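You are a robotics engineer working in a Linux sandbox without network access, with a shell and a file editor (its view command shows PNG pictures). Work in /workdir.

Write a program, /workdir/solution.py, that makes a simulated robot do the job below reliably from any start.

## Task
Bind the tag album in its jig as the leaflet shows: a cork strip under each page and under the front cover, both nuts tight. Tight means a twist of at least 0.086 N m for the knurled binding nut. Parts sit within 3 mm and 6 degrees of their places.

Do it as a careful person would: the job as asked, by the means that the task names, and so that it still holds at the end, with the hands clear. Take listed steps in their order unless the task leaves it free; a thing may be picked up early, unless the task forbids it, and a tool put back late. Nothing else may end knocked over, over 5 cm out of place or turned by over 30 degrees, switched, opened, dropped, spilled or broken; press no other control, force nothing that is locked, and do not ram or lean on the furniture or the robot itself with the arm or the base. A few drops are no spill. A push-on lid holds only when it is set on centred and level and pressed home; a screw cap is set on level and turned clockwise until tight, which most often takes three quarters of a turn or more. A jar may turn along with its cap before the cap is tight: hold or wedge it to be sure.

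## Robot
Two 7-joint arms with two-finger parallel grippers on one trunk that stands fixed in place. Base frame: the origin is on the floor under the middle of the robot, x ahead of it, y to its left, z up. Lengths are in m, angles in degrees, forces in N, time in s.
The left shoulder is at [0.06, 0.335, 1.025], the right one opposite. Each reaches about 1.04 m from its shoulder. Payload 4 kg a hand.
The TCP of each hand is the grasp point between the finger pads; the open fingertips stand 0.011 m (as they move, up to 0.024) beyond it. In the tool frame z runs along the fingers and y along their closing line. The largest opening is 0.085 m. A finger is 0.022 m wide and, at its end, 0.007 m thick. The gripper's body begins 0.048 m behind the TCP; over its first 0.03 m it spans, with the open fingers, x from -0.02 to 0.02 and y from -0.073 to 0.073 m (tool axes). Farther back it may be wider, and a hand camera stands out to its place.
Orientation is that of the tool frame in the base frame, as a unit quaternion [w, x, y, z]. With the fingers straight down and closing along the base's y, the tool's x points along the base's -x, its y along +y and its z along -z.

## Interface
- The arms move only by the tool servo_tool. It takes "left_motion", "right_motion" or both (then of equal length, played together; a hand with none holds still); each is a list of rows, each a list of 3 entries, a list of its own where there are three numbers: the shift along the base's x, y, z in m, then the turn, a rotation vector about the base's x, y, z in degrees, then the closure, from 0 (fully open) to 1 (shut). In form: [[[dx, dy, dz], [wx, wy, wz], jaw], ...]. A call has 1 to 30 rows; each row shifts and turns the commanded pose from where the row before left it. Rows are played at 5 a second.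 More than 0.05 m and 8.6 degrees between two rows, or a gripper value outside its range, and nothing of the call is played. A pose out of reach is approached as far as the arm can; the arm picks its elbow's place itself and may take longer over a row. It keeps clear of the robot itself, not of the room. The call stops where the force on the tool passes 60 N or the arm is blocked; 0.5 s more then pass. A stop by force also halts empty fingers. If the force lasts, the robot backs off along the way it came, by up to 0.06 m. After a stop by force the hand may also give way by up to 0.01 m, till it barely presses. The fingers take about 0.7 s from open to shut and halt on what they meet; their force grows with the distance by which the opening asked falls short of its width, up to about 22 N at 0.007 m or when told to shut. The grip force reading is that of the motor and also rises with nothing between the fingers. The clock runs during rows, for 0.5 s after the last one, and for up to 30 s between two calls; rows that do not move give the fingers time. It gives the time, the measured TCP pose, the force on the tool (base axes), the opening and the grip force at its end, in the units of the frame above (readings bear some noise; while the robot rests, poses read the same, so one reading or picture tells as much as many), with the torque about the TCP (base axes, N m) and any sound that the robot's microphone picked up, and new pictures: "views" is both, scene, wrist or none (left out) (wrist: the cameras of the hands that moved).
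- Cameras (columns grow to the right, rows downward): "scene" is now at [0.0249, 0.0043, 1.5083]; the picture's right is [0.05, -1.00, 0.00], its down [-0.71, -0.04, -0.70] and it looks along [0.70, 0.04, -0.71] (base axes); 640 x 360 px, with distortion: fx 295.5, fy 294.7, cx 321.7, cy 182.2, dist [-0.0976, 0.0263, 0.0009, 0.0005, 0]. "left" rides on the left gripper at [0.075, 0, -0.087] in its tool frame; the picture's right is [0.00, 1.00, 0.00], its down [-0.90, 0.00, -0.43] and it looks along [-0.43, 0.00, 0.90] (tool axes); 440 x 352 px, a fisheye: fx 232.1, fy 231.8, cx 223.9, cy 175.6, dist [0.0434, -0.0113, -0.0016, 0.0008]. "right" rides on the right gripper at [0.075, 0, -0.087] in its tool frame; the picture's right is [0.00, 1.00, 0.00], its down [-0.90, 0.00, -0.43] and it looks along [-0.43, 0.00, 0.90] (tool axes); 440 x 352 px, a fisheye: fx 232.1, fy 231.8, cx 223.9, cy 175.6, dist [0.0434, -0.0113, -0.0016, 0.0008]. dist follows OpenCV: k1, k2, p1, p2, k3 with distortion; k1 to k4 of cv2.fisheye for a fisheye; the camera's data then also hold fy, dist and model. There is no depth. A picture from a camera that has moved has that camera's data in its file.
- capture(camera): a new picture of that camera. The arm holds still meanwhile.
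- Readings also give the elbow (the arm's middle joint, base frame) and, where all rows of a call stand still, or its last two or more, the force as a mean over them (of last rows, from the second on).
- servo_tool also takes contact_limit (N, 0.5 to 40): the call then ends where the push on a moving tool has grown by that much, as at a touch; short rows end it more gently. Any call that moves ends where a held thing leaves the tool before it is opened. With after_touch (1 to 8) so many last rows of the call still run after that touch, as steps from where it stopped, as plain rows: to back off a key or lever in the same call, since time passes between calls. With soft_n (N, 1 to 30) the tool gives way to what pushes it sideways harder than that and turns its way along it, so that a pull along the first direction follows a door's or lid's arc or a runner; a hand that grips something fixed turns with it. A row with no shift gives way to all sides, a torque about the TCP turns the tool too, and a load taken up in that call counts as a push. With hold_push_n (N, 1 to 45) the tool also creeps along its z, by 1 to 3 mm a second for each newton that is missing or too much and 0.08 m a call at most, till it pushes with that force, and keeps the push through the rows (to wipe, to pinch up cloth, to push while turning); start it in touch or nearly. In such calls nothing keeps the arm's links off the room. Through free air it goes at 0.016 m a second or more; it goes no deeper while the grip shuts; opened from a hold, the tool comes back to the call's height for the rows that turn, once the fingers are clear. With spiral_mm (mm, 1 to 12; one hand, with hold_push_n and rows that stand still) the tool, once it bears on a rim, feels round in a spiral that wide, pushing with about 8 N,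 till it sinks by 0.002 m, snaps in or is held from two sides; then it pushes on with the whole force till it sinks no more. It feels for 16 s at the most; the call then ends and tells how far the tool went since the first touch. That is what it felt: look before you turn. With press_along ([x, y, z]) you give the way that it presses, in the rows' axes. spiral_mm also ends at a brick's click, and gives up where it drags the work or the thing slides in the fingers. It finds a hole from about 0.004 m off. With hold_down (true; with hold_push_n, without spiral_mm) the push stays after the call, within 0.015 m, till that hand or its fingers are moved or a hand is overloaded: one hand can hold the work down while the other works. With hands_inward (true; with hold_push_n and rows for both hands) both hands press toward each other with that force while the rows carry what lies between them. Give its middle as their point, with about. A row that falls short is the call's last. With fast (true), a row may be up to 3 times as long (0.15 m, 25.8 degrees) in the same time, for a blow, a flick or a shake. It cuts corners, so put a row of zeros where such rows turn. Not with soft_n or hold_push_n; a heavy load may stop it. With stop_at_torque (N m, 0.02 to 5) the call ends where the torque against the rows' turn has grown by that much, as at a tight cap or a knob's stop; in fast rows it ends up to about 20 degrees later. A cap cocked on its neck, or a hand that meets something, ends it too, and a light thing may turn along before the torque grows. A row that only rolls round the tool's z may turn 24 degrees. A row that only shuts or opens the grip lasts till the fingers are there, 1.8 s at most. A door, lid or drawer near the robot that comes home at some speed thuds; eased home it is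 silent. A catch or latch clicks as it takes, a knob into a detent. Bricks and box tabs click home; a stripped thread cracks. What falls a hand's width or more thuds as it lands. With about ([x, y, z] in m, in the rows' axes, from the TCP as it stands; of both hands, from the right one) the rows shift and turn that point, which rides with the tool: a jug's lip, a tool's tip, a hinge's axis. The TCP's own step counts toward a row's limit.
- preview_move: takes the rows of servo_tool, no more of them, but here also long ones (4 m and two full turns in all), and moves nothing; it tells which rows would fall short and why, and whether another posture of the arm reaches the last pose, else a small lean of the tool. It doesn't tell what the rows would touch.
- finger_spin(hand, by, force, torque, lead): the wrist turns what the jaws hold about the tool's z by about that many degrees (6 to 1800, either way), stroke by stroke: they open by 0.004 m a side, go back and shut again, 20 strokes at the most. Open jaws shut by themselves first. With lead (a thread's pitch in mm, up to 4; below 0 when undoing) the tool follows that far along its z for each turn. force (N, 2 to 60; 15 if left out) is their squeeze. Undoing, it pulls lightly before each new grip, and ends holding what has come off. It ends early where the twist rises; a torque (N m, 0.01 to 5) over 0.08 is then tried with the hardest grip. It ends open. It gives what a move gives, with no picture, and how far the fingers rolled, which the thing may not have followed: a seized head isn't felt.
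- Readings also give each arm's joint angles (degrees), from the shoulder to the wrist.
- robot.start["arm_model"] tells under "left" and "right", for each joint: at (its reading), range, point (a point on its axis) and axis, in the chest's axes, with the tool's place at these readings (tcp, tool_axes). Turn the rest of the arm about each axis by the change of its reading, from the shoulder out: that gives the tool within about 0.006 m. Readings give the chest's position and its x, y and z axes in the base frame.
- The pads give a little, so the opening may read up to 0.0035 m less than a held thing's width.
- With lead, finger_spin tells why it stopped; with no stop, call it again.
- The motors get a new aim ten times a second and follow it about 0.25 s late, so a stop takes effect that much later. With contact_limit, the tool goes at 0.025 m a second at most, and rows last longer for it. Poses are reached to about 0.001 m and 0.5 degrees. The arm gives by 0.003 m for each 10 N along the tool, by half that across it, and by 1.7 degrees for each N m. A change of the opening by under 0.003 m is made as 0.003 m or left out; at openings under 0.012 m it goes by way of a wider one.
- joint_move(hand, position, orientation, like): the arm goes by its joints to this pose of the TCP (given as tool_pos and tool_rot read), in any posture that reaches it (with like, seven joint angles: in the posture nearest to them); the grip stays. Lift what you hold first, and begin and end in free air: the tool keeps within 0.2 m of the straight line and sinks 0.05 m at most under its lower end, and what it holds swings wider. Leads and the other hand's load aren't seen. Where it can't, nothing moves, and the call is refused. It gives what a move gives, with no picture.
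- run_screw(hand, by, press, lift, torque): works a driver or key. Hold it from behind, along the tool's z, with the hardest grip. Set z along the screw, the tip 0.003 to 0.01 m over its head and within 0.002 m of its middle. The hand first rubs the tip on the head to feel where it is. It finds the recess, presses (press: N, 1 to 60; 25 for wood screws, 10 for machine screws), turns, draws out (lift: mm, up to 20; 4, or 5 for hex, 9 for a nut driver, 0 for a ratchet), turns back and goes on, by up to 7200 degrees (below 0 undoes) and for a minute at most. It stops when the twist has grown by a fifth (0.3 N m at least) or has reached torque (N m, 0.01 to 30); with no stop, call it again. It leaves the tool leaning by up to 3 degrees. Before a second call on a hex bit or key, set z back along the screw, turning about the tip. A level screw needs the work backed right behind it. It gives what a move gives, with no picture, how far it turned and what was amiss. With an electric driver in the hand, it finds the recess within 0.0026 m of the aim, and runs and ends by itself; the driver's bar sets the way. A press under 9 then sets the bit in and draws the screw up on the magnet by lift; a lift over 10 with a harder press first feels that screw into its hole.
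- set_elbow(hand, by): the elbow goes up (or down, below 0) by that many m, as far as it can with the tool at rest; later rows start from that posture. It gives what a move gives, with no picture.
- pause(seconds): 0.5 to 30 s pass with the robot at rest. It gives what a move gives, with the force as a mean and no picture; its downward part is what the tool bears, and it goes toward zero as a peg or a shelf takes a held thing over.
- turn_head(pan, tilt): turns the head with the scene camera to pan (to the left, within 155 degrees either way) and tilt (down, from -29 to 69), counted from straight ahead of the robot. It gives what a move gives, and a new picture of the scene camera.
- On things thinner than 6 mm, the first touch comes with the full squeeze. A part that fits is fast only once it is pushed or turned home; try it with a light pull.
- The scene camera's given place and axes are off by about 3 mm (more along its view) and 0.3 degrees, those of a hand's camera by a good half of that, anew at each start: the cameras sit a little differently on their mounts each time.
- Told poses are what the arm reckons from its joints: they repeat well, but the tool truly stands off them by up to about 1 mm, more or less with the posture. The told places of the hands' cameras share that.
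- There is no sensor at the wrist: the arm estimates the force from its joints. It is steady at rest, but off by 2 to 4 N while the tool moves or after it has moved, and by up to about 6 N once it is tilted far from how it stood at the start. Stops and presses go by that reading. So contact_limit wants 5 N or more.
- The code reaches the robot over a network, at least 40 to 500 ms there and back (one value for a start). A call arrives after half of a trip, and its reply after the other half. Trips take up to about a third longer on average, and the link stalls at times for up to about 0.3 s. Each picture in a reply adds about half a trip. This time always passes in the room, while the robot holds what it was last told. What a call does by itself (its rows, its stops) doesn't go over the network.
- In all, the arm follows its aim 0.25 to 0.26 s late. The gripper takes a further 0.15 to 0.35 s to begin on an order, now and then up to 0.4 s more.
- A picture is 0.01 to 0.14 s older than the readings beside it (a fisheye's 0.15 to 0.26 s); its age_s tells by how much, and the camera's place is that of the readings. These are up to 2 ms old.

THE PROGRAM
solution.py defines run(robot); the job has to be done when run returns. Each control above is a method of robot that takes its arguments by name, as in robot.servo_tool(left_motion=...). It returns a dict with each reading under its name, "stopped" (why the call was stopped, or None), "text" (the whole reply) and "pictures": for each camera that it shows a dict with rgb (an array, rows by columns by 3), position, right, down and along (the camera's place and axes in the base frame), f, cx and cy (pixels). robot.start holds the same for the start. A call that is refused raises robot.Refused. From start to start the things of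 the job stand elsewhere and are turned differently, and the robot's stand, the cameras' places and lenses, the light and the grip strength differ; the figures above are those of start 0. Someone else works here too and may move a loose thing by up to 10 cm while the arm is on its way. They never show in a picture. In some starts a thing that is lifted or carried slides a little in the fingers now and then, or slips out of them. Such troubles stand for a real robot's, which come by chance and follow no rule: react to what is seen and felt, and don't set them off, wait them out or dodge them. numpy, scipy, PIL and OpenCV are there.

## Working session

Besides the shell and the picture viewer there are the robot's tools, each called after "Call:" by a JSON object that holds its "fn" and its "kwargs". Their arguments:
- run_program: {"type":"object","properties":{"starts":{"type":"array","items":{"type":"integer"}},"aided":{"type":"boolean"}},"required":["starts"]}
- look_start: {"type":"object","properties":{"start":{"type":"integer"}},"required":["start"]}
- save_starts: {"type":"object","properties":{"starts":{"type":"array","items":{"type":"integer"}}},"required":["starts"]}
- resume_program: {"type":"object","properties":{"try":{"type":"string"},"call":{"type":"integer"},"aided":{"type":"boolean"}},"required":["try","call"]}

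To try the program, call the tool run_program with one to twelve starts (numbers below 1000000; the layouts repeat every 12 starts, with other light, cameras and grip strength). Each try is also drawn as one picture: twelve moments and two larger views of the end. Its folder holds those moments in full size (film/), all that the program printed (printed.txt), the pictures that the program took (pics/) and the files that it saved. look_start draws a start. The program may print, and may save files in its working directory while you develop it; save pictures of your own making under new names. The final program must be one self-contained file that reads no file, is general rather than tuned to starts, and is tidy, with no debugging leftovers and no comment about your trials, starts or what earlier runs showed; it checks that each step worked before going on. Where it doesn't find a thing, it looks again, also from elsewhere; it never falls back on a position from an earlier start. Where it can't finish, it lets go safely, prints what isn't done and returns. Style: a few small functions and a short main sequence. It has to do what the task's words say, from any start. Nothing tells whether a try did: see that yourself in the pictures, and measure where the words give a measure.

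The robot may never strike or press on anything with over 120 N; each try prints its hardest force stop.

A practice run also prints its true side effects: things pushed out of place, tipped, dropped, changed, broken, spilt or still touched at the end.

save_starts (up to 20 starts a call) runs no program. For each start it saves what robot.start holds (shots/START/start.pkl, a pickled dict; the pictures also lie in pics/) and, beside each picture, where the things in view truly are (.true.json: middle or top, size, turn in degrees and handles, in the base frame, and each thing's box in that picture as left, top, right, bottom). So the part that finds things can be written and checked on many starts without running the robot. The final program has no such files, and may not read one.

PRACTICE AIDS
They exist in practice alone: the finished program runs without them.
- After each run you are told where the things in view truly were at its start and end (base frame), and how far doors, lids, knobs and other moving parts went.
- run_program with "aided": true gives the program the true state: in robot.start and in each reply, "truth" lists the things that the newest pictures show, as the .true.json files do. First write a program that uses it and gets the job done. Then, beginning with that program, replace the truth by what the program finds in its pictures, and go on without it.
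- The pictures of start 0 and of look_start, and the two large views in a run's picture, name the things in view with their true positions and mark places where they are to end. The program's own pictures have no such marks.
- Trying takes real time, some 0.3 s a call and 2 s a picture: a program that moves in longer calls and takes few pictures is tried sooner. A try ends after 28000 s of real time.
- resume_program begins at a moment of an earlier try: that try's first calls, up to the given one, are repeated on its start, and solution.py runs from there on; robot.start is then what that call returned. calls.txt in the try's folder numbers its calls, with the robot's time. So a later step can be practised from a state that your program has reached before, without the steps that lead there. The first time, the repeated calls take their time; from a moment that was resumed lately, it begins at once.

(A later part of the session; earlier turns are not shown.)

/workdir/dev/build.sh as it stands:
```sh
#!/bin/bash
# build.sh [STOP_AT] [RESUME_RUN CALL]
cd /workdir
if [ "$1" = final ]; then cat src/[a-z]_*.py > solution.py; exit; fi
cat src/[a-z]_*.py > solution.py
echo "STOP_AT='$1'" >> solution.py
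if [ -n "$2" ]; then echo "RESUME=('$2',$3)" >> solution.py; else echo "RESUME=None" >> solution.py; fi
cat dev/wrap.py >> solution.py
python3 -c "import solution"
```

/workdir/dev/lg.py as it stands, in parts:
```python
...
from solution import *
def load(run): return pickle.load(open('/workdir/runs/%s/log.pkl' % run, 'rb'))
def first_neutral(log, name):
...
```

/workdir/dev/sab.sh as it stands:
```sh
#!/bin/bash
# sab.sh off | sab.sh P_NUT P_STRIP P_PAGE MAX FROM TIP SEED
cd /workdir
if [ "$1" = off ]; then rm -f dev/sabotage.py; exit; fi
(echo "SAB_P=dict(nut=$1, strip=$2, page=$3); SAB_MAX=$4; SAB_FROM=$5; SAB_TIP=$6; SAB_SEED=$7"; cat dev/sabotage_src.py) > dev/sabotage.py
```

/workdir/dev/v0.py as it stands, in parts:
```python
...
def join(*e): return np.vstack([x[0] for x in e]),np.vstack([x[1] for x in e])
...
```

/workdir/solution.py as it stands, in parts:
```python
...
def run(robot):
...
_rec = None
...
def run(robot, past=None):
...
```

```bash
cd /workdir; cat src/d_job.py
```

```text
# ---------------------------------------------------------------- loose parts

GRIP_DEPTH = {STRIP: 0.5, NUT: 3, UPTURNED: 1, LYING: 4.2}     # mm from the underside up to the fingertips
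ROLL_FROM, ROLL_TO = -20, 62     # the leans of the hand that roll a nut by nearly a quarter turn


def opening(shape):
    return shape.width + 0.014


def finger_ends(tool, shape):
    """Points on the ends of the fingers that stand open for this shape."""
    return place(tool, [(x, side * (opening(shape) / 2 + 0.005), fingertip(shape.width))
                        for x in (-0.011, 0, 0.011) for side in (-1, 1)])


def grip_pose(part, yaw, lean, slide):
    """The tool pose that takes a part across its width, with the fingertips off the ground."""
    depth = GRIP_DEPTH.get(part.shape, -2) * MM + 0.011 * abs(np.sin(np.radians(lean)))
    tool = backed(hand(part.frame @ pose(slide, 0, depth, yaw), lean), fingertip(part.shape.width))
    return backed(tool, max(0, MM - finger_ends(tool, part.shape)[:, 2].min()))


def choose_grip(bench, arm, part, rolling=False):
    """The turn, lean and slide for taking a part, or None: upright if it is in reach, with room for the fingers."""
    room = room_in(bench.ground(but=part))

    def cost(grip):
        tool = grip_pose(part, *grip)
        if not arm.reaches(raised(tool, 0.012), slack=0.006):
            return np.inf
        fingers = finger_ends(tool, part.shape)
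        crowding = max(0, 0.018 - bench.from_posts(fingers))
        if part.kind is NUT and not bench.on_jig(part.frame):
            crowding += max(0, 0.012 - room_at(room, fingers).min())
        at_leaflet = max(0, place(tool, [0.075, 0, -0.087])[0] - bench.home[0, 3] - 0.07)
        awkward = abs(grip[1]) + 100 * abs(grip[2]) + abs(arm.roll(tool) - 180) / 300
        return awkward + 1000 * crowding + 30 * at_leaflet

    yaws = range(0, 360, 15 if part.shape in (NUT, UPTURNED) else 360 if rolling else 180)
    leans = [ROLL_FROM] if rolling else range(-36, 37, 3)
    slides = [0] if part.kind is NUT else np.arange(-3, 4) * 0.01
    best = min(((yaw, lean, slide) for yaw in yaws for lean in leans for slide in slides), key=cost)
    return best if cost(best) < np.inf else None


def settled(bench, view, part):
    """The part's pose if it lies flat on the top, its rest or the pile, with the height made exact; else None."""
    z = min((0, REST_HEIGHT, bench.pile_top), key=lambda height: abs(height - part.frame[2, 3]))
    flat = tilt(part.frame) < 3 and abs(z - part.frame[2, 3]) < (4 if part.shape is STRIP else 2.5) * MM
    return view.at_height(part.frame, z) if flat else None


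def look_again(bench, view, part):
    """Bring a loose part's entry up to date from close by; tells whether it lay as was thought."""
    was, kind, seen = part.frame, part.kind, None
    for any_slant in (False, True):
        found = locate(view, kind, was[:2, 3], (0.02, 0.02), was[2, 3], any_slant)
        seen = min(found, key=lambda other: apart(other.frame, was), default=seen)
        if seen and settled(bench, view, seen) is not None:
            seen.frame = settled(bench, view, seen)
            break
    if seen is None:
        bench.loose.remove(part)
        if bench.lacks(kind):
            raise Trouble(f'the {kind.name} is not where it was')
        return False
    same, period = seen.shape is part.shape, seen.shape.period
    part.shape = seen.shape
    part.frame = seen.frame @ pose(yaw=period * round((heading(was) - heading(seen.frame)) / period))
    turned = np.linalg.norm(rotation_vector(part.frame @ np.linalg.inv(was)))
    return same and apart(part.frame, was) < 0.008 and turned < 10


def take(bench, arm, part, grip):
    """Look closely at a loose part and, if it lies as was thought, grip and lift it; tells whether it did."""
    shape, tool = part.shape, grip_pose(part, *grip)
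    bench.use(arm).move(arm.within_reach(raised(tool, max(0.03, VIEW + 0.006 - tool[2, 3]))), gap=opening(shape))
    if not look_again(bench, arm.look(), part):
        return False
    tool = grip_pose(part, *grip)
    above = pose(*part.frame[:3, 2] * 0.018) @ tool
    met = arm.feel(above, step=0.005, force=8) or arm.feel(tool, step=0.004, force=8)
    if met and arm.tool[2, 3] > tool[2, 3] + 5 * MM:
        raise Trouble(f'the fingers met something beside the {shape.name}')
    arm.grip(shape.width - 0.008)
    if abs(arm.gap - shape.width) > 3.5 * MM:
        raise Trouble(f'the fingers missed the {shape.name}')
    arm.load = part, np.linalg.inv(tool) @ raised(part.frame, tool[2, 3] - arm.tool[2, 3])
    arm.move(raised(tool, 0.012), step=0.01)
    return True


def carry(bench, arm, goal):
    """Lift the held part clear of what lies on its way, and bring it over a goal of the tool."""
    part, held = arm.load
    way = [tool @ held for tool in between(arm.aim, goal, 12)]
    height = CARRY if any(bench.on_jig(frame, part.shape.length / 2 + 0.02) for frame in way) else CARRY_LOW
    arm.lift(max(0, height - part.rim(way[0])[:, 2].min()), step=0.02)
    arm.move(arm.within_reach(raised(goal, height - part.rim(way[-1])[:, 2].min())))


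def release(arm):
    """Open the fingers a little and draw them straight up."""
    arm.load = None
    arm.grip(arm.gap + 0.012)
    arm.lift(0.02)


def set_down(bench, arm, goal):
    carry(bench, arm, goal)
    arm.move(raised(goal, 0.012), step=0.02)
    arm.feel(raised(goal, 0.3 * MM))
    release(arm)


def shift_part(bench, part, user, spot=None):
    """Move a loose part to a spot where the arm that needs it can take it upright."""
    grips = {arm: choose_grip(bench, arm, part) for arm in (user, *bench.arms)}
    able = [arm for arm, grip in grips.items() if grip is not None]
    if not able:
        raise Trouble(f'the {part.shape.name} is out of reach')
    arm = min(able, key=lambda arm: abs(grips[arm][1]) + 15 * (arm is not user and part.kind is not NUT))
    if spot is None and part.kind in bench.to_come[:1]:
        spot = bench.berth
    if spot is None:
        spot = bench.free_spot([arm, user], level(part.frame, 0), part.kind.length / 2 + 0.02, part)
    if take(bench, arm, part, grips[arm]):
        turns = [spot @ pose(yaw=yaw) for yaw in (range(0, 360, 180) if part.shape is STRIP else [0])]
        spot = min(turns, key=lambda frame: abs(arm.roll(frame @ np.linalg.inv(arm.load[1])) - 180))
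        set_down(bench, arm, spot @ np.linalg.inv(arm.load[1]))
        part.frame = spot


def roll_nut(bench, arm, nut):
    """Roll a nut on by a quarter turn, from upturned to lying or from lying to upright."""
    beside_jig = pose(bench.jig[0, 3] - 0.02, 0.15 * arm.side, 0, 90 * arm.side)
    spot = bench.free_spot([arm], beside_jig, 0.035, nut)
    grip = choose_grip(bench, arm, nut, rolling=True)
    if grip is None or bench.on_jig(nut.frame, 0.02):
        shift_part(bench, nut, arm, spot)
    elif take(bench, arm, nut, grip):
        head = place(arm.load[1] @ NUTS[nut.shape], [0, 0, 8 * MM])
        set_down(bench, arm, hand(raised(spot, 11.5 * MM), ROLL_TO) @ pose(*-head))
        nut.shape, nut.frame = LYING if nut.shape is UPTURNED else NUT, spot


def fetch(bench, arm, shape):
    """Take a loose part of this shape upright and by its middle: one that has strayed onto the jig, else the nearest."""
    for _ in range(12):
        parts = [part for part in bench.loose if part.kind is shape]
        if not parts:
            break
        part = min(parts, key=lambda part: np.linalg.norm(part.frame[:3, 3] - arm.shoulder) - bench.on_jig(part.frame))
        grip = choose_grip(bench, arm, part)
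        if part.shape is not shape:
            roll_nut(bench, arm, part)
        elif grip is None or grip[2] or abs(grip[1]) > (0 if shape is NUT else 6):
            shift_part(bench, part, arm)
        elif take(bench, arm, part, grip):
            if bench.berth is None and shape is not NUT:
                bench.berth = level(part.frame, part.frame[2, 3])
            return part
    raise Trouble(f'no {shape.name} could be taken')


# ---------------------------------------------------------------- the jig

SEATED = (3, 3, 3, 0.2, 0.2, 3)


def inward(arm, frame, lean=0.0):
    """The tool pose over a place on the jig with the camera turned toward the jig's other end."""
    return hand(frame @ pose(yaw=90 + 90 * arm.side), lean)


def see_pile(arm, tool):
    """Look down from a tool pose, at the height for a close look."""
    arm.move(arm.leaned(raised(tool, VIEW - tool[2, 3])), gap=0.085)
    return arm.look()


def on_posts(bench, view, shape, z):
    """The pose of a page or strip if it lies on the posts at about this height, else None."""
    seat = bench.seat(shape, z)
    guesses = [seat, *sightings(view, shape, seat[:2, 3], (0.015, 0.015), z)]
    frame = best_fit(view, shape, [guess for near in guesses for guess in around(near)], SEATED)
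    if frame is None or tilt(frame) > 2:
        return None
    return frame @ pose(yaw=180 * round((heading(seat) - heading(frame)) / 180) if shape is STRIP else 0)


def follow_jig(bench, view):
    """Take the place of the posts from the parts that lie uppermost on them."""
    page = on_posts(bench, view, *bench.top_page)
    if page is None:
        raise Trouble('the jig is not where it was')
    bench.jig = level(page, 0)
    strip = on_posts(bench, view, *bench.pile[-1]) if bench.pile[-1][0] is STRIP else None
    if strip is not None:
        bench.jig = mix(bench.jig, level(strip @ np.linalg.inv(bench.seat(STRIP, 0, np.eye(4))), 0), 0.5)


def jig_grip(arm, jig):
    """The tool pose that takes the jig by the sides of its end, slanting in from the arm's side."""
    return backed(inward(arm, jig @ pose(x=-0.06 * arm.side, z=0.011), lean=37), fingertip(JIG_WIDTH))


def slide_jig(bench, goal):
    """Slide the jig over the top to a pose."""
    for _ in range(4):
        arm = min(bench.arms, key=lambda arm: max(arm.stretch(jig_grip(arm, end)) for end in (bench.jig, goal))
                  + 0.02 * (arm is bench.right))
        follow_jig(bench, see_pile(bench.use(arm), inward(arm, bench.jig)))
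        if apart(bench.jig, goal) < 5 * MM and abs(wrap(heading(bench.jig) - heading(goal))) < 3:
            return
        grip = jig_grip(arm, bench.jig)
        arm.move(arm.within_reach(raised(backed(grip, 0.06), 0.04)), gap=0.085)
        arm.move(backed(grip, 0.035), step=0.02)
        if arm.feel(grip, step=0.005, force=8) and apart(arm.tool, grip) > 3 * MM:
            raise Trouble('the fingers met something beside the jig')
        arm.grip(0)
        if abs(arm.gap - JIG_WIDTH) > 4 * MM:
            raise Trouble('the fingers missed the jig')
        arm.move(jig_grip(arm, goal), step=0.008)
        arm.grip(0.085)
        arm.move(backed(arm.aim, 0.06), step=0.02)
        bench.jig = goal
    raise Trouble('the jig did not come to its place')


def clear_track(bench):
    """Move the loose parts out of the jig's way."""
    for _ in range(12):
        parts = bench.in_the_way()
        if not parts:
            return
        leftmost = max((part for part in bench.loose if part.kind is parts[0].kind), key=lambda part: part.frame[1, 3])
        on_right = parts[0].kind is STRIP or parts[0] is not leftmost
        shift_part(bench, parts[0], bench.arms[on_right])
    raise Trouble('the way for the jig does not come clear')


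def draw_jig_near(bench):
    """Draw the jig to where both hands can stand upright over its posts."""
    if bench.spot is None:
        bench.choose_spot()
    clear_track(bench)
    slide_jig(bench, bench.spot)


def put_jig_back(bench):
    slide_jig(bench, bench.home)


def feel_top(bench, arm):
    """Feel how high the work top stands for this arm."""
    spot = bench.free_spot([arm], pose(*bench.jig[:2, 3] + [-0.06, 0.11 * arm.side], 0, 180), 0.028)
    bench.use(arm).move(arm.within_reach(hand(raised(spot, 0.09))), gap=0)
    arm.correct_top(arm.touch(spot))


def tune_camera(bench, arm):
    """Find where the camera truly sits on the hand, from the back cover as seen from two sides."""
    covers, tools = [], []
    bench.use(arm)
    for yaw in (0, 180) if arm is bench.left else (180, 0):
        view = see_pile(arm, inward(arm, bench.jig @ pose(yaw=yaw)))
        covers.append(on_posts(bench, view, BACK, JIG_HEIGHT))
        tools.append(view.tool)
        if covers[-1] is None:
            raise Trouble('the back cover is not where it was')
    system = np.vstack([np.c_[tool[:3, :3], -np.eye(3)[:, :2]] for tool in tools])
    misses = np.concatenate([[0, 0, JIG_HEIGHT] - cover[:3, 3] for cover in covers])
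    solution = np.linalg.lstsq(system, misses, rcond=None)[0]
    arm.camera_offset = arm.camera_offset + solution[:3]
    bench.jig = pose(*solution[3:], 0, heading(mix(*covers, 0.5)))


# ---------------------------------------------------------------- pages and strips

HELD = (3, 1, 3, 1, 3, 0.3)
HANGING = (3, 3, 5, 3, 3, 3)


def see_held(arm):
    """Measure anew how the held part sits in the fingers; gives its pose."""
    part, held = arm.load
    view = arm.look()
    frame = best_fit(view, part.shape, around(view.tool @ held), HELD)
    if frame is None:
        guesses = [view.tool @ held @ pose(x * MM, 0, z * MM) @ turn(y=pitch)
                   for x in range(-12, 13, 4) for z in (0, -4, 4) for pitch in (0, -6, 6)]
        frame = best_fit(view, part.shape, guesses, HELD)
    if frame is None:
        raise Trouble(f'the {part.shape.name} is not seen in the fingers')
    arm.load = part, np.linalg.inv(view.tool) @ frame
    return frame


def thread_on(bench, arm, shape):
    """Lead the held part down the posts, past their tips and their shoulders, and let go."""
    seat = bench.seat(shape, bench.pile_top)
    holes = place(np.linalg.inv(seat), [bench.post(index, bench.pile_top)[:3, 3] for index in (0, 1)])
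    if shape is STRIP and arm.roll(seat @ np.linalg.inv(arm.load[1])) > 180:
        seat = seat @ pose(yaw=180)

    def tool_at(z):
        return level(seat, z) @ np.linalg.inv(arm.load[1])

    def height():
        return place(see_held(arm), holes)[:, 2].max()

    carry(bench, arm, tool_at(POST_TIP))
    see_held(arm)
    arm.move(tool_at(POST_TIP + 3 * MM), step=0.01)
    if arm.work_down(tool_at, height, POST_TIP - 3.5 * MM, POST_TIP - 2 * MM) > POST_TIP - 2 * MM:
        raise Trouble(f'the {shape.name} does not go onto the posts')
    floor = max(POST_SHOULDER - 3.5 * MM, bench.pile_top - 0.7 * MM)
    z = arm.work_down(tool_at, height, floor, floor + 1.6 * MM, rubs=(1.5, 2.2))
    if bench.pile_top + MM < z < floor + 1.6 * MM:
        arm.feel(tool_at(bench.pile_top))
    release(arm)


def press_down(bench, arm, shape):
    """Work the part on the posts down with the shut fingertips, and feel that it lies flat on the pile."""
    def fingers_at(z):
        return hand(bench.seat(STRIP, z + shape.height + fingertip(0)))

    def height():
        return arm.tool[2, 3] - fingertip(0) - shape.height

    arm.move(fingers_at(POST_TIP + 5 * MM), gap=0)
    z = arm.work_down(fingers_at, height, bench.pile_top - 3 * MM, bench.pile_top + 0.3 * MM)
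    arm.lift(0.02)
    if abs(z + 0.5 * MM - bench.pile_top) > 2.2 * MM:
        raise Trouble(f'the {shape.name} does not lie flat on the pile')


def threaded(bench, view, shape):
    """Whether the next layer is on both posts, at whatever height."""
    seat = bench.seat(shape, 0)
    for z in (bench.pile_top, POST_SHOULDER):
        frame = best_fit(view, shape, around(raised(seat, z)), HANGING)
        if frame is not None and bench.pile_top - 4.5 * MM < frame[2, 3] < POST_TIP - 3 * MM:
            if apart(frame, seat) < 5 * MM and abs(wrap(heading(frame) - heading(seat))) < 4:
                return True
    return False


def add_layer(bench, shape):
    """Put the next page or strip on the posts, and feel and see that it lies down flat."""
    arm = bench.right if shape is STRIP else bench.left

    def look():
        return see_pile(bench.use(arm), hand(bench.seat(shape, 0)))

    view = look()
    if not threaded(bench, view, shape):
        if bench.lacks(shape):
            raise Trouble(f'a {shape.name} is missing')
        if not bench.in_the_way():
            follow_jig(bench, view)
        if bench.in_the_way() or apart(bench.jig, bench.spot) > 0.01 or abs(wrap(heading(bench.jig) - JIG_YAW)) > 8:
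            draw_jig_near(bench)
            follow_jig(bench, look())
        part = fetch(bench, arm, shape)
        thread_on(bench, arm, shape)
        bench.loose.remove(part)
    press_down(bench, arm, shape)
    if not threaded(bench, look(), shape):
        raise Trouble(f'the {shape.name} is not seen on the posts')
    bench.loose = [part for part in bench.loose if part.kind is not shape or not bench.on_jig(part.frame)]
    bench.pile.append((shape, bench.pile_top))
    bench.berth = None


# ---------------------------------------------------------------- nuts

TORQUE = 0.16            # N m, well over the 0.086 that count as tight
PITCH = 0.8              # mm


def nut_offset(view, nut):
    """How much farther from the camera the held nut sits than this pose, by the rim that the fingers leave clear."""
    normals = np.array([pose(yaw=yaw)[:3, 0] for yaw in range(140, 221, 10)]) @ view.tool[:3, :3].T
    radius, _, height = NUT_DRUMS[0]
    top = raised(nut, height * MM)[:3, 3]
    rim = top + normals * radius * MM
    edges, _ = nearest_edges(view, rim, normals, 5 * MM)
    offset = np.median(((edges - rim) * normals).sum(1))
    if abs(offset) > 2.5 * MM or view.tinted(NUT, top + normals * NUT.width / 4) < 0.1:
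        raise Trouble('the nut has shifted in the fingers')
    return offset


def start_nut(bench, arm, index):
    """Set a nut level on the tip of a post, and keep hold of it."""
    nut = fetch(bench, arm, NUT)
    held, offset = arm.load[1], 0.0

    def tool_at(z):
        return inward(arm, bench.post(index, z + held[2, 3])) @ pose(x=offset)

    carry(bench, arm, tool_at(POST_TIP))
    view = arm.look()
    follow_jig(bench, view)
    offset = nut_offset(view, view.tool @ held)
    arm.move(tool_at(POST_TIP + 4 * MM), step=0.01)
    goal = POST_TIP - 1.5 * MM
    if arm.work_down(tool_at, lambda: arm.tool[2, 3] - held[2, 3], POST_TIP - 7 * MM, goal) > goal:
        raise Trouble('the nut does not go onto the post')
    arm.load = None
    bench.loose.remove(nut)


def spin(arm, by):
    """Turn the nut between the fingers; tells whether it came tight."""
    stopped = arm.call('finger_spin', hand=arm.name, by=by, force=15, torque=TORQUE, lead=PITCH)
    arm.aim, arm.jaw = arm.tool, jaw_for(arm.gap)
    if stopped and 'torque' not in stopped:
        raise Trouble(f'the nut did not turn: {stopped}')
    return bool(stopped)


def nut_on_post(bench, arm, tool):
    """Close the fingers round a post; tells whether they found a nut there."""
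    if any(part.kind is NUT and apart(part.frame, tool) < 0.04 for part in bench.loose):
        return False
    arm.move(raised(tool, 0.02), gap=opening(NUT))
    arm.feel(tool, step=0.004, force=8)
    arm.grip(NUT.width - 0.008)
    return arm.gap > NUT.width - 3.5 * MM


def fasten(bench, index):
    """Screw a nut down its post until it is tight, and feel that it sits on the cover."""
    arm = bench.use(bench.arms[index])
    follow_jig(bench, see_pile(arm, inward(arm, bench.post(index, 0))))
    height = bench.pile_top + 4 * MM + fingertip(NUT.width)
    if not nut_on_post(bench, arm, inward(arm, bench.post(index, height))):
        start_nut(bench, arm, index)
    for _ in range(5):
        if spin(arm, 800) and spin(arm, 180):
            break
        arm.move(hand(level(arm.tool, height)))
    else:
        raise Trouble('the nut does not come tight')
    release(arm)
    if abs(arm.touch(level(arm.aim, bench.pile_top + NUT.height)) - bench.pile_top - NUT.height) > 2 * MM:
        raise Trouble('the nut does not sit on the cover')
    bench.fastened.add(index)


# ---------------------------------------------------------------- the job

def let_go(bench):
    """Set down what a hand still carries, and lift the hands off the work."""
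    for arm in bench.arms:
        if arm.load is not None:
            part, held = arm.load
            if not bench.on_jig(arm.tool @ held) or (arm.tool @ held)[2, 3] > POST_TIP - 2 * MM:
                with suppress(Trouble):
                    set_down(bench, arm, part.frame @ np.linalg.inv(held))
        if arm.load is not None or arm.aim[2, 3] < VIEW - 5 * MM:
            with suppress(Trouble):
                release(arm)
                arm.rise()


def attempt(bench, step, *arguments, tries=8):
    """Do a step, and tell whether it worked. After trouble, clear the hands, look afresh and begin it again."""
    for count in range(tries):
        try:
            if count and bench.jig is not None:
                bench.survey(shift=0.04 * ((count - 1) % 2))
            step(bench, *arguments)
            return True
        except Trouble as trouble:
            print(f'Trouble: {trouble}.')
            let_go(bench)
    return False


def look_around(bench):
    for arm in bench.arms[::-1]:
        arm.unfold()
    bench.find_jig()
    bench.survey()


def run(robot):
    bench = Bench(robot)
    steps = [('finding the parts', look_around)]
    for arm in bench.arms[::-1]:
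        steps += [(f'feeling the top with the {arm.name} hand', feel_top, arm),
                  (f'tuning the {arm.name} camera', tune_camera, arm)]
    steps += [('drawing the jig near', draw_jig_near)]
    steps += [(f'tuning the {arm.name} camera', tune_camera, arm) for arm in bench.arms]
    steps += [(f'adding a {shape.name}', add_layer, shape) for shape in LAYERS[1:]]
    steps += [(f'tightening the {bench.arms[index].name} nut', fasten, index) for index in (0, 1, 0)]
    while steps and attempt(bench, *steps[0][1:]):
        steps.pop(0)
    undone = [step[0] for step in steps]
    if bench.spot is not None and not attempt(bench, put_jig_back):
        undone.append('putting the jig back')
    for arm in bench.arms:
        with suppress(Trouble):
            arm.stand_aside()
    print('Not done: ' + '; '.join(undone) + '.' if undone else 'The album is bound and both nuts are tight.')
```

```bash
cd /workdir; cat dev/wrap.py; echo ------; cat dev/hooks.py; echo ------; cat dev/sabotage_src.py; echo -----; cat dev/tr.sh; ls runs; cat dev/ed.py
```

```text
# ================= development wrapper (not part of the final program)
import pickle, traceback, sys, os
_out = None
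def T_(*a):
    print(*a, file=_out, flush=True)
def F_(f, ref=None):
    if f is None: return 'None'
    if ref is not None:
        d = np.linalg.inv(ref) @ f
        return '[%.2f %.2f %.2f | %.2f %.2f %.2f]' % (*(d[:3, 3] / MM), *rotation_vector(d))
    return '[%.1f %.1f %.1f y%.2f t%.2f]' % (*(f[:3, 3] / MM), heading(f), tilt(f))
def _pack(r):
    r = dict(r)
    if r.get('pictures'):
        r['pictures'] = {c: {**p, 'rgb': cv2.imencode('.png', p['rgb'])[1].tobytes()} for c, p in r['pictures'].items()}
    return r
def _unpack(r):
    r = dict(r)
    if r.get('pictures'):
        r['pictures'] = {c: {**p, 'rgb': cv2.imdecode(np.frombuffer(p['rgb'], np.uint8), 1)} for c, p in r['pictures'].items()}
    return r
class Rec_:
    def __init__(s, robot, past=None):
        s.robot, s.past = robot, list(past or [])
        s.Refused = robot.Refused if robot else KeyError
        s.log = [s.past.pop(0)] if past else [('start', {}, _pack(robot.start))]
        s.start = _unpack(s.log[0][2]); s.clock = 0; s.truth = None
    def __getattr__(s, name):
        def f(**kw):
            if s.past:
                e = s.past.pop(0); assert e[0] == name, (len(s.log), e[0], name); r = _unpack(e[2])
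            elif s.robot is None:
                raise SystemExit('replay ended')
            else:
                r = getattr(s.robot, name)(**kw); e = (name, kw, _pack(r))
            s.log.append(e); s.clock = r.get('clock', s.clock)
            if name == 'capture': s.truth = r.get('truth')
            extra = [l for l in r.get('text', '').split('\n') if any(w in l for w in ('sound', 'heard', 'reach', 'rolled', 'stopped')) and 'changed by as much as was asked' not in l]
            if extra: T_('   #%d %s:' % (len(s.log) - 1, name), ' / '.join(l[:110] for l in extra))
            return r
        return f
_rec = None
def _hook(owner, name, show):
    old = owner[name] if isinstance(owner, dict) else getattr(owner, name)
    def new(*a, **k):
        r = old(*a, **k)
        T_('#%d %.0fs %s' % (len(_rec.log) - 1, _rec.clock, name), show(r, *a, **k))
        return r
    if isinstance(owner, dict): owner[name] = new
    else: setattr(owner, name, new)
def _true(shape, f):
    key = {'back cover': 'back', 'green page': 'green', 'pink page': 'pink', 'front cover': 'front', 'cork strip': 'cork', 'nut': 'nut'}[shape.name]
    ts = [t for t in (_rec.truth or []) if key in t['name'] and 'yaw' in t]
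    if not ts or f is None: return ''
    t = min(ts, key=lambda t: np.linalg.norm(np.array(t['centre']) - f[:3, 3] - [0, 0, .8]))
    return 'true %d %d %d y%d t%d' % (*np.round(np.array([*t['centre'][:2], t['foot_top_z'][0] - .8]) / MM), t['yaw'], t['tilt'])
_G = globals(); _share = [0]; _fit = fit
def fit(*a, **k):
    r = _fit(*a, **k); _share[0] = max(_share[0], r[1]); return r
_bf = best_fit
def best_fit(*a, **k):
    _share[0] = 0; return _bf(*a, **k)
exec(open('/workdir/dev/hooks.py').read())
_run = run
def run(robot, past=None):
    global _rec, _out
    _out = open('trace.txt', 'w') if robot else sys.stdout
    if robot and RESUME: past = pickle.load(open('/workdir/' + RESUME[0] + '/log.pkl', 'rb'))[:RESUME[1] + 1]
    _rec = Rec_(robot, past)
    try:
        _run(_rec)
    except Stop_:
        print('stopped for development')
    except Exception:
        traceback.print_exc(file=_out); print('EXCEPTION', traceback.format_exc()[-300:])
    finally:
        if robot: pickle.dump(_rec.log, open('log.pkl', 'wb'))
class Stop_(BaseException): pass
if STOP_AT:
    def _stop(*a, **k): raise Stop_()
    _G[STOP_AT] = _stop
------
def P_(p): return p.shape.name[:3] + '[%d %d %d y%d t%d]' % (*(p.frame[:3, 3] / MM), heading(p.frame), tilt(p.frame))
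_hook(Bench, 'survey', lambda r, b, **k: 'jig ' + F_(b.jig) + ' ' + ' '.join(P_(p) for p in b.loose))
_hook(Bench, 'choose_spot', lambda r, b: F_(b.spot))
_hook(Arm, 'touch', lambda r, a, s: '%s %.2f at %s' % (a.name, r / MM, F_(s)))
_hook(Arm, 'feel', lambda r, a, g, **k: '%s %s off %s F %s' % (a.name, r, F_(a.tool, g), a.reading[a.name + '_ft_force']))
_hook(Arm, 'work_down', lambda r, a, t, h, f, g, *x, **k: 'z %.2f floor %.1f goal %.1f' % (r / MM, f / MM, g / MM))
_hook(_G, 'tune_camera', lambda r, b, a: '%s top %.4f offset %s jig %s %s' % (a.name, a.top, np.round(a.camera_offset / MM, 2), F_(b.jig), _true(BACK, b.jig)))
_hook(_G, 'look_again', lambda r, b, v, p: '%s %s %s %s %s' % (r, p.shape.name, F_(p.frame), _true(p.kind, p.frame), np.round(v.debug[:3], 3) if hasattr(v, 'debug') else 'q%.2f' % _share[0]))
_hook(_G, 'take', lambda r, b, a, p, g: '%s %s %s gap %.4f' % (r, a.name, np.round(g, 2), a.gap))
_hook(_G, 'on_posts', lambda r, b, v, s, z: '%s q%.2f %s %s' % (s.name, _share[0], F_(r), _true(s, r)))
_hook(_G, 'threaded', lambda r, b, v, s: '%s %s q%.2f' % (r, s.name, _share[0]))
_hook(_G, 'see_held', lambda r, a: 'q%.2f %s hand %s %s' % (_share[0], F_(r), F_(a.load[1] @ np.diag([-1., 1, -1, 1]) @ pose(yaw=180 * (a.load[1][1, 1] < 0)), np.eye(4)), _true(a.load[0].kind, r)))
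_hook(Arm, 'rub', lambda r, a, t, rad: '%.1f off %s F %s' % (rad / MM, F_(a.tool, t), a.reading[a.name + '_ft_force']))
_hook(_G, 'press_down', lambda r, b, a, s: '')
_hook(_G, 'let_go', lambda r, b: '')
_hook(_G, 'set_down', lambda r, b, a, s: F_(s))
_hook(_G, 'roll_nut', lambda r, b, a, n: P_(n))
_hook(_G, 'nut_on_post', lambda r, b, a, t: '%s gap %.4f' % (r, a.gap))
_hook(_G, 'start_nut', lambda r, b, a, i: 'q%.2f tool %s post %s' % (_share[0], F_(a.tool), F_(b.post(i, 0))))
_hook(_G, 'spin', lambda r, a, by: '%s %s tool %s' % (by, r, F_(a.tool)))
_hook(_G, 'attempt', lambda r, b, s, *a: 'STEP %s %s %s' % (s.__name__, [getattr(x, 'name', x) for x in a], r))
_T0 = Trouble.__init__
def _T1(s, *a): _T0(s, *a); T_('#%d %.0fs TROUBLE' % (len(_rec.log) - 1, _rec.clock), *a)
Trouble.__init__ = _T1
_hook(_G, 'nut_offset', lambda r, v, n: '%.2f' % (r / MM))
if os.path.exists('/workdir/dev/sabotage.py'): exec(open('/workdir/dev/sabotage.py').read())
------
# practice only: let go of carried parts at random moments, to exercise the recovery
_srng = None; _sab = dict(n=0, armed=False); _carry0 = carry; _path0 = Arm.path_to; _follow0 = Arm.follow
def carry(bench, arm, goal):
    global _srng
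    if _srng is None: _srng = np.random.default_rng(int(abs(sum(_rec.start['left_tool_pos']) + 7 * _rec.start['right_tool_pos'][0]) * 1e4) + SAB_SEED)
    part, held = arm.load
    p = SAB_P['nut' if part.kind is NUT else 'strip' if part.kind is STRIP else 'page']
    if sys._getframe(2).f_code.co_name in ('let_go',) or sys._getframe(3).f_code.co_name in ('let_go',) or _sab['n'] >= SAB_MAX or _srng.random() > p:
        return _carry0(bench, arm, goal)
    _sab['n'] += 1
    stops = []; mv = Arm.move
    def fake(a, g, step=0.04, gap=None): stops.append(g); a.aim = g
    aim = arm.aim; Arm.move = fake
    try: _carry0(bench, arm, goal)
    finally: Arm.move = mv; arm.aim = aim
    u = _srng.uniform(SAB_FROM, 1.05); g = mix(stops[0], stops[1], float(np.clip(u, 0, 1)))
    arm.move(stops[0], step=0.02)
    if part.kind is NUT and SAB_TIP:
        g = raised(hand(level(g, g[2, 3]), _srng.uniform(*SAB_TIP)), 0.0)
    arm.move(arm.within_reach(g))
    T_('#%d SABOTAGE %s u%.2f at %s' % (len(_rec.log) - 1, part.shape.name, u, F_(arm.tool @ held)))
    arm.load = None; arm.grip(arm.gap + 0.006); arm.call('pause', seconds=1)
    raise Trouble('sabotage')
-----
#!/bin/bash
# tr.sh RUN FROM TO : the main lines of a trace
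awk -v a=$2 -v b=$3 '{n=$1; gsub(/#/,"",n); if (n+0>=a && n+0<=b) print}' /workdir/runs/$1/trace.txt | grep -v "feel .* False\|let_go\|on_posts\|take True\|tune_camera\|${4:-xxxx}" | sed 's/; the commanded pose.*//; s/ y0.00 t0.00//; s/fro\[[^]]*\] gre\[[^]]*\] pin\[[^]]*\] cor\[[^]]*\] cor\[[^]]*\] cor\[[^]]*\]/../' | cut -c1-170
002_start1
003_start0
004_start0
005_start0
005_start1
005_start10
005_start11
005_start2
005_start3
005_start4
005_start5
005_start6
005_start7
005_start8
005_start9
006_start8
007_start8
008_start8
009_start8
010_start1
010_start2
010_start5
010_start8
011_start8
012_start12
012_start13
012_start14
012_start15
013_start15
013_start16
013_start17
013_start18
014_start15
014_start16
014_start18
014_start19
014_start20
014_start21
014_start22
014_start23
015_start2
015_start23
015_start4
def edit(path, *pairs):
    s = open(path).read()
    for old, new in pairs:
        if isinstance(old, tuple):
            i = s.index(old[0]); j = s.index(old[1], i) if old[1] else len(s)
            s = s[:i] + new + s[j:]
        else:
            assert s.count(old) == 1, (path, old, s.count(old))
            s = s.replace(old, new)
    open(path, 'w').write(s)
```

View /workdir/start0/pics/000_scene.png

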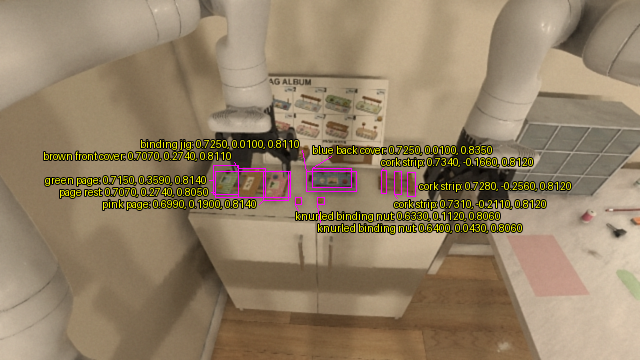

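```bash
cd /workdir; cat dev/t13.py; cat dev/t11b.py; cat dev/lg.py; dev/sab.sh off; dev/build.sh ""; cat > dev/prof.py <<'E'
import sys, pickle, cProfile, pstats, io, os
sys.path.insert(0,'/workdir')
import solution as S
log = pickle.load(open('/workdir/runs/%s/log.pkl' % sys.argv[1],'rb'))[:int(sys.argv[2])]
pr = cProfile.Profile(); so = sys.stdout; sys.stdout = open(os.devnull,'w'); pr.enable()
try: S.run(None, log)
except SystemExit: pass
pr.disable(); sys.stdout = so
print('calls', len(S._rec.log))
s = io.StringIO(); pstats.Stats(pr, stream=s).sort_stats('cumulative').print_stats(32); print('\n'.join(l[:150].replace('/workdir/solution.py','') for l in s.getvalue().split('\n')))
E
python3 dev/prof.py 015_start2 60
```

```text
# the survey's perception on all logged surveys, against the truth
import sys, re, time; sys.path.insert(0, '/workdir/dev')
from lg import *
from multiprocessing import Pool
import io
class R: start = None
KEY = {'green page': 'green', 'pink page': 'pink', 'front cover': 'front', 'cork strip': 'cork', 'nut': 'nut'}
def surveys(run):
    cal = dict(left=(.8, (0, 0, 0)), right=(.8, (0, 0, 0))); pile = 1; home = None; fast = 0
    for l in open('runs/%s/trace.txt' % run):
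        m = re.search(r'tune_camera (\w+) top (\S+) offset \[(.*?)\]', l)
        if m: cal[m.group(1)] = float(m.group(2)), [float(x) for x in m.group(3).split()]
        if 'STEP add_layer' in l and 'True' in l: pile += 1
        if 'STEP fasten' in l and 'True' in l: fast += 1
        m = re.match(r'#(\d+) \S+ survey jig \[(\S+) (\S+) \S+ y(\S+)', l)
        if m:
            jig = pose(float(m.group(2)) * MM, float(m.group(3)) * MM, 0, float(m.group(4)))
            home = jig if home is None else home
            yield int(m.group(1)), jig, home, pile, min(fast, 2), dict(cal)
def setup(log, end, jig, home, pile, fast, cal):
    caps = [i for i in range(end + 1) if log[i][0] == 'capture'][-4:]
    R.start = S._unpack(log[0][2]); b = Bench(R); b.jig, b.home = jig, home; b.fastened = set(range(fast))
    for s in LAYERS[1:pile]: b.pile.append((s, b.pile_top))
    views = [view_at(log, i, *cal[log[i][1]['camera']]) for i in caps]
    truth = {}
    for i in caps:
        for t in log[i][2].get('truth') or []:
            if 'yaw' in t: truth[t['name'], tuple(t['centre'])] = t
    return b, views, list(truth.values())
def work(arg):
    run, only = (arg.split(':') + [None])[:2]
    log = load(run); out = []
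    for end, *state in surveys(run):
        if only and end != int(only): continue
        b, views, truth = setup(log, end, *state)
        it = iter(views); b.use = lambda a: a; b.overview = lambda *a: next(it)
        S._rec = type('X', (), dict(log=[0], clock=0, truth=None)); S._out = io.StringIO()
        t0 = time.time(); b.survey(); row = '%s #%d %.0fs pile %d' % (run, end, time.time() - t0, len(b.pile))
        for p in b.loose:
            ts = [t for t in truth if KEY[p.kind.name] in t['name']]
            t = min(ts, key=lambda t: np.linalg.norm(np.array(t['centre'][:2]) - p.frame[:2, 3]))
            e = np.linalg.norm(np.array(t['centre'][:2]) - p.frame[:2, 3]) / MM
            odd = e > 5 or min(t['tilt'], 180 - t['tilt']) > 2 or p.shape is not p.kind or b.on_jig(p.frame)
            if odd: row += ' %s e%d(true z%d y%d t%d)' % (S.P_(p), e, (t['centre'][2] - .8) / MM, t['yaw'], t['tilt'])
        for k in set(b.to_come):
            n = sum(p.kind is k for p in b.loose) - b.to_come.count(k)
            if n: row += ' %s%+d' % (k.name, n)
        out.append(row)
    return out
if __name__ == '__main__':
    with Pool(2) as p:
        for o in p.imap(work, sys.argv[1:]): print('\n'.join(o), flush=True)
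import sys, re, glob; sys.path.insert(0, '/workdir/dev')
from lg import *
from t11 import calib
from multiprocessing import Pool
def work(run):
    out = []
    log = load(run); c = calib(run)
    for i, e in enumerate(log):
        if e[0] != 'capture' or e[1]['camera'] not in c: continue
        v = view_at(log, i, *c[e[1]['camera']])
        for t in e[2]['truth']:
            if 'nut' not in t['name'] or t['centre'][2] > .812: continue
            d = np.linalg.norm(np.array(t['centre'][:2]) - v.tool[:2, 3])
            if d > .012 or v.tool[2, 3] > .1: continue
            row = '%s %d t%d' % (run, i, t['tilt'])
            for S.YLO, S.YHI in ((-1, 2), (0.1, 0.7), (0.3, 0.7), (0.38, 0.6)):
                p = match_nut(v, pose(t['centre'][0] + .003, t['centre'][1] - .002, 0))
                s, ls, hole, nut, ly = v.debug
                err = np.round(v.tool[:2, :2].T @ (p.frame[:2, 3] - t['centre'][:2]) / MM, 1)
                row += ' | %.3f %.3f %s' % (s, ls - s, err)
            out.append(row + ' h%.2f' % hole)
    return out
with Pool(4) as p:
    for o in p.map(work, sys.argv[1:]): print('\n'.join(o))
import sys, pickle
sys.path.insert(0, '/workdir')
import solution as S
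from solution import *
def load(run): return pickle.load(open('/workdir/runs/%s/log.pkl' % run, 'rb'))
def first_neutral(log, name):
    for n, k, r in log:
        if n == 'capture' and k['camera'] == name:
            return commonest_tint(S._unpack(r)['pictures'][name]['rgb'])
def view_at(log, i, top, offset=(0, 0, 0)):
    name = log[i][1]['camera']
    pic = S._unpack(log[i][2])['pictures'][name]
    r = log[i - 1][2]
    f = pose(*r[name + '_tool_pos']); f[:3, :3] = Rotation.from_quat(np.roll(r[name + '_tool_rot'], -1)).as_matrix()
    tool = raised(f, -top)
    origin = pic['position'] - np.array([0, 0, top]) + tool[:3, :3] @ (np.array(offset) * MM)
    return View(pic, origin, tool, r[name + '_finger_gap'], first_neutral(log, name))
def overlay(view, items, zoom=3, crop=None):
    im = cv2.resize(view.picture['rgb'], None, fx=zoom, fy=zoom, interpolation=cv2.INTER_CUBIC)
    for shape, frame, col in items:
        if frame is None: continue
        p, n = silhouette(view, shape, frame); w = place(frame, p)
        for (u, v), s in zip(view.project(w), view.sees(w)):
            if s: cv2.circle(im, (int(round((u + .5) * zoom - .5)), int(round((v + .5) * zoom - .5))), 1, col, -1)
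    if crop: im = im[crop[1] * zoom:crop[3] * zoom, crop[0] * zoom:crop[2] * zoom]
    return im
def save(name, im): cv2.imwrite(name, im[..., ::-1])
F_ = S.F_
calls 60
         2966601 function calls (2962827 primitive calls) in 12.227 seconds

   Ordered by: cumulative time
   List reduced from 445 to 32 due to restriction <32>

   ncalls  tottime  percall  cumtime  percall filename:lineno(function)
        1    0.000    0.000   12.227   12.227 :1414(run)
        1    0.000    0.000   12.217   12.217 :1327(run)
     25/6    0.000    0.000   12.216    2.036 :1394(new)
        6    0.000    0.000   12.216    2.036 :1306(attempt)
        1    0.000    0.000    9.131    9.131 :1320(look_around)
       24    0.010    0.000    9.017    0.376 :425(locate)
        1    0.000    0.000    8.550    8.550 :718(survey)
        5    0.000    0.000    7.371    1.474 :734(list_parts)
       28    0.071    0.003    7.370    0.263 :267(sightings)
     1895    6.203    0.003    6.203    0.003 {filter2D}
11779/10594    0.005    0.000    3.182    0.000 {built-in method builtins.max}
       27    0.000    0.000    2.688    0.100 :1410(best_fit)
       27    0.001    0.000    2.688    0.100 :343(best_fit)
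      182    0.000    0.000    2.662    0.015 :345(<genexpr>)
      155    0.001    0.000    2.662    0.017 :1407(fit)
      155    0.098    0.001    2.661    0.017 :308(fit)
       23    0.000    0.000    1.844    0.080 :380(match_card)
        1    0.000    0.000    1.541    1.541 :1078(draw_jig_near)
        2    0.000    0.000    1.469    0.735 :1097(tune_camera)
        4    0.000    0.000    1.424    0.356 :1017(on_posts)
  2500/51    0.005    0.000    1.325    0.026 {built-in method builtins.min}
      620    0.217    0.000    1.251    0.002 :291(nearest_edges)
    13923    0.666    0.000    1.089    0.000 :206(project)
    10695    0.031    0.000    0.916    0.000 :330(misses)
        1    0.000    0.000    0.877    0.877 :818(choose_spot)
     1271    0.007    0.000    0.852    0.001 :823(cost)
      693    0.006    0.000    0.685    0.001 :214(sample)
        1    0.000    0.000    0.663    0.663 :1066(clear_track)
        1    0.000    0.000    0.645    0.645 :951(shift_part)
    40208    0.380    0.000    0.588    0.000 :20(pose)
        1    0.000    0.000    0.579    0.579 :706(find_jig)
      675    0.258    0.000    0.543    0.001 :219(sees)
```

```bash
cd /workdir; for r in 012_start12 014_start20 014_start23 015_start23; do echo == $r; grep -n -A4 "TROUBLE" runs/$r/trace.txt | grep "TROUBLE\|survey\|look_again" | sed 's/fro\[[^]]*\] gre\[[^]]*\] pin\[[^]]*\] cor\[[^]]*\] cor\[[^]]*\] cor\[[^]]*\]/../' | cut -c1-200 | head -14; done
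```

```text
== 012_start12
12:#41 76s TROUBLE the nut is not where it was
14-#60 101s survey jig [723.9 9.7 0.0 y-89.98 t0.00] fro[705 273 9 y174] gre[714 359 8 y174] nut[631 111 0 y0] nut[639 42 0 y0] cor[734 -214 7 y176] cor[736 -168 8 y176] cor[730 -258 7 y176] pin[697 1
130:#342 496s TROUBLE the left hand did not arrive: stopped in row 4 (left hand): the held thing left the tool; the commanded pose is now the measured one
132-#359 516s survey jig [647.6 -1.0 0.0 y-89.16 t0.00] nut[637 -117 0 y0] nut[642 112 0 y0]
137:#376 543s TROUBLE the nut has shifted in the fingers
141-#399 572s survey jig [647.7 -1.0 0.0 y-89.18 t0.00] nut[641 112 0 y0] nut[637 -118 0 y0]
166:#445 835s TROUBLE the right hand did not arrive: stopped in row 3 (right hand): the held thing left the tool; the commanded pose is now the measured one
168-#463 859s survey jig [648.3 -2.2 0.0 y-89.14 t0.00] nut[671 24 0 y0] nut[641 -124 0 y0] nut[671 43 0 y0]
170:#471 873s TROUBLE the nut is not where it was
172-#489 898s survey jig [648.3 -2.4 0.0 y-89.16 t0.00] nut[678 17 0 y0] nut[661 -217 0 y0] nut[679 48 0 y0]
174:#497 913s TROUBLE the nut is not where it was
176-#516 937s survey jig [648.2 -2.2 0.0 y-89.14 t0.00] nut[670 24 0 y0] nut[661 -216 0 y0] cor[672 -25 10 y90]
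178:#524 951s TROUBLE the nut is not where it was
== 014_start20
25:#60 137s TROUBLE the right hand did not arrive: stopped in row 2 (right hand): the held thing left the tool; the commanded pose is now the measured one
27-#76 163s survey jig [774.9 9.6 0.0 y-90.23 t0.00] .. nut[669 -128 0 y0] nut[664 0 0 y0]
71:#169 345s TROUBLE the left hand did not arrive: stopped in row 4 (left hand): the held thing left the tool; the commanded pose is now the measured one
73-#184 367s survey jig [663.0 -8.1 0.0 y-89.83 t0.00] gre[729 241 9 y-162] pin[743 148 7 y179] cor[754 208 9 y13] cor[740 -207 7 y37] cor[768 -242 7 y38] nut[669 -128 0 y0] nut[654 109 0 y0]
82:#198 404s TROUBLE the left hand did not arrive: stopped in row 5 (left hand): the held thing left the tool; the commanded pose is now the measured one
84-#213 425s survey jig [662.9 -8.1 0.0 y-89.73 t0.00] fro[741 232 7 y179] gre[708 162 15 y-138] pin[741 147 12 y-179] cor[768 -244 7 y38] cor[741 -208 6 y37] nut[655 110 0 y0] nut[668 -129 0 y0]
221:#465 1109s TROUBLE the nut has shifted in the fingers
225-#488 1150s survey jig [663.9 -8.9 0.0 y-90.07 t0.00] nut[669 -129 0 y0]
== 014_start23
25:#60 112s TROUBLE the right hand did not arrive: stopped in row 1 (right hand): the held thing left the tool; the commanded pose is now the measured one
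27-#76 132s survey jig [724.9 -40.2 0.0 y-90.27 t0.00] .. nut[634 -22 0 y0] nut[628 -76 0 y0]
33:#85 155s TROUBLE the left hand did not arrive: stopped in row 3 (left hand): the held thing left the tool; the commanded pose is now the measured one
35-#99 171s survey jig [724.9 -40.2 0.0 y-90.27 t0.00] .. nut[628 -75 0 y0] nut[639 -13 0 y0]
42:#117 208s TROUBLE the nut is not where it was
44-#131 224s survey jig [724.9 -40.2 0.0 y-90.27 t0.00] .. nut[606 -134 0 y0] nut[638 -12 0 y0]
45:#135 239s TROUBLE the nut is not where it was
== 015_start23
25:#62 111s TROUBLE sabotage
27-#79 130s survey jig [724.9 -40.3 0.0 y-90.20 t0.00] .. nut[635 -22 0 y0 t0] nut[677 -120 0 y0 t0]
28-#83 146s look_again True nut [634.7 -22.9 0.0 y-0.00 t0.00] true 635 -23 0 y31 t0 [0.974 0.977 1.002]
32:#87 153s TROUBLE the nut slipped out of the fingers
34-#102 168s survey jig [724.9 -40.3 0.0 y-90.20 t0.00] .. nut[635 -21 0 y0 t0] nut[677 -121 0 y0 t0]
35-#105 183s look_again True nut [635.4 -22.6 0.0 y-0.00 t0.00] true 635 -23 0 y33 t0 [0.974 0.978 0.996]
40:#113 197s TROUBLE sabotage
42-#129 217s survey jig [724.9 -40.3 0.0 y-90.20 t0.00] .. nut[620 -131 0 y-36 t0] nut[677 -120 0 y0 t0]
43:#129 217s TROUBLE there is no free ground in reach
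45-#142 242s survey jig [724.9 -40.3 0.0 y-90.20 t0.00] .. nut[619 -134 0 y0 t0] nut[677 -121 0 y0 t0]
46-#145 256s look_again False lying nut [678.2 -120.9 0.0 y-162.00 t0.00] true 677 -122 0 y-60 t180 [0.911 0.951 0.238]
53:#157 274s TROUBLE sabotage
55-#171 293s survey jig [724.9 -40.3 0.0 y-90.20 t0.00] .. nut[619 -132 0 y-36 t0] nut[581 -86 0 y-48 t0]
56-#175 309s look_again False lying nut [581.6 -86.9 0.0 y-54.00 t0.00] true 582 -88 -4 y28 t90 [0.854 0.977 0.902]
```

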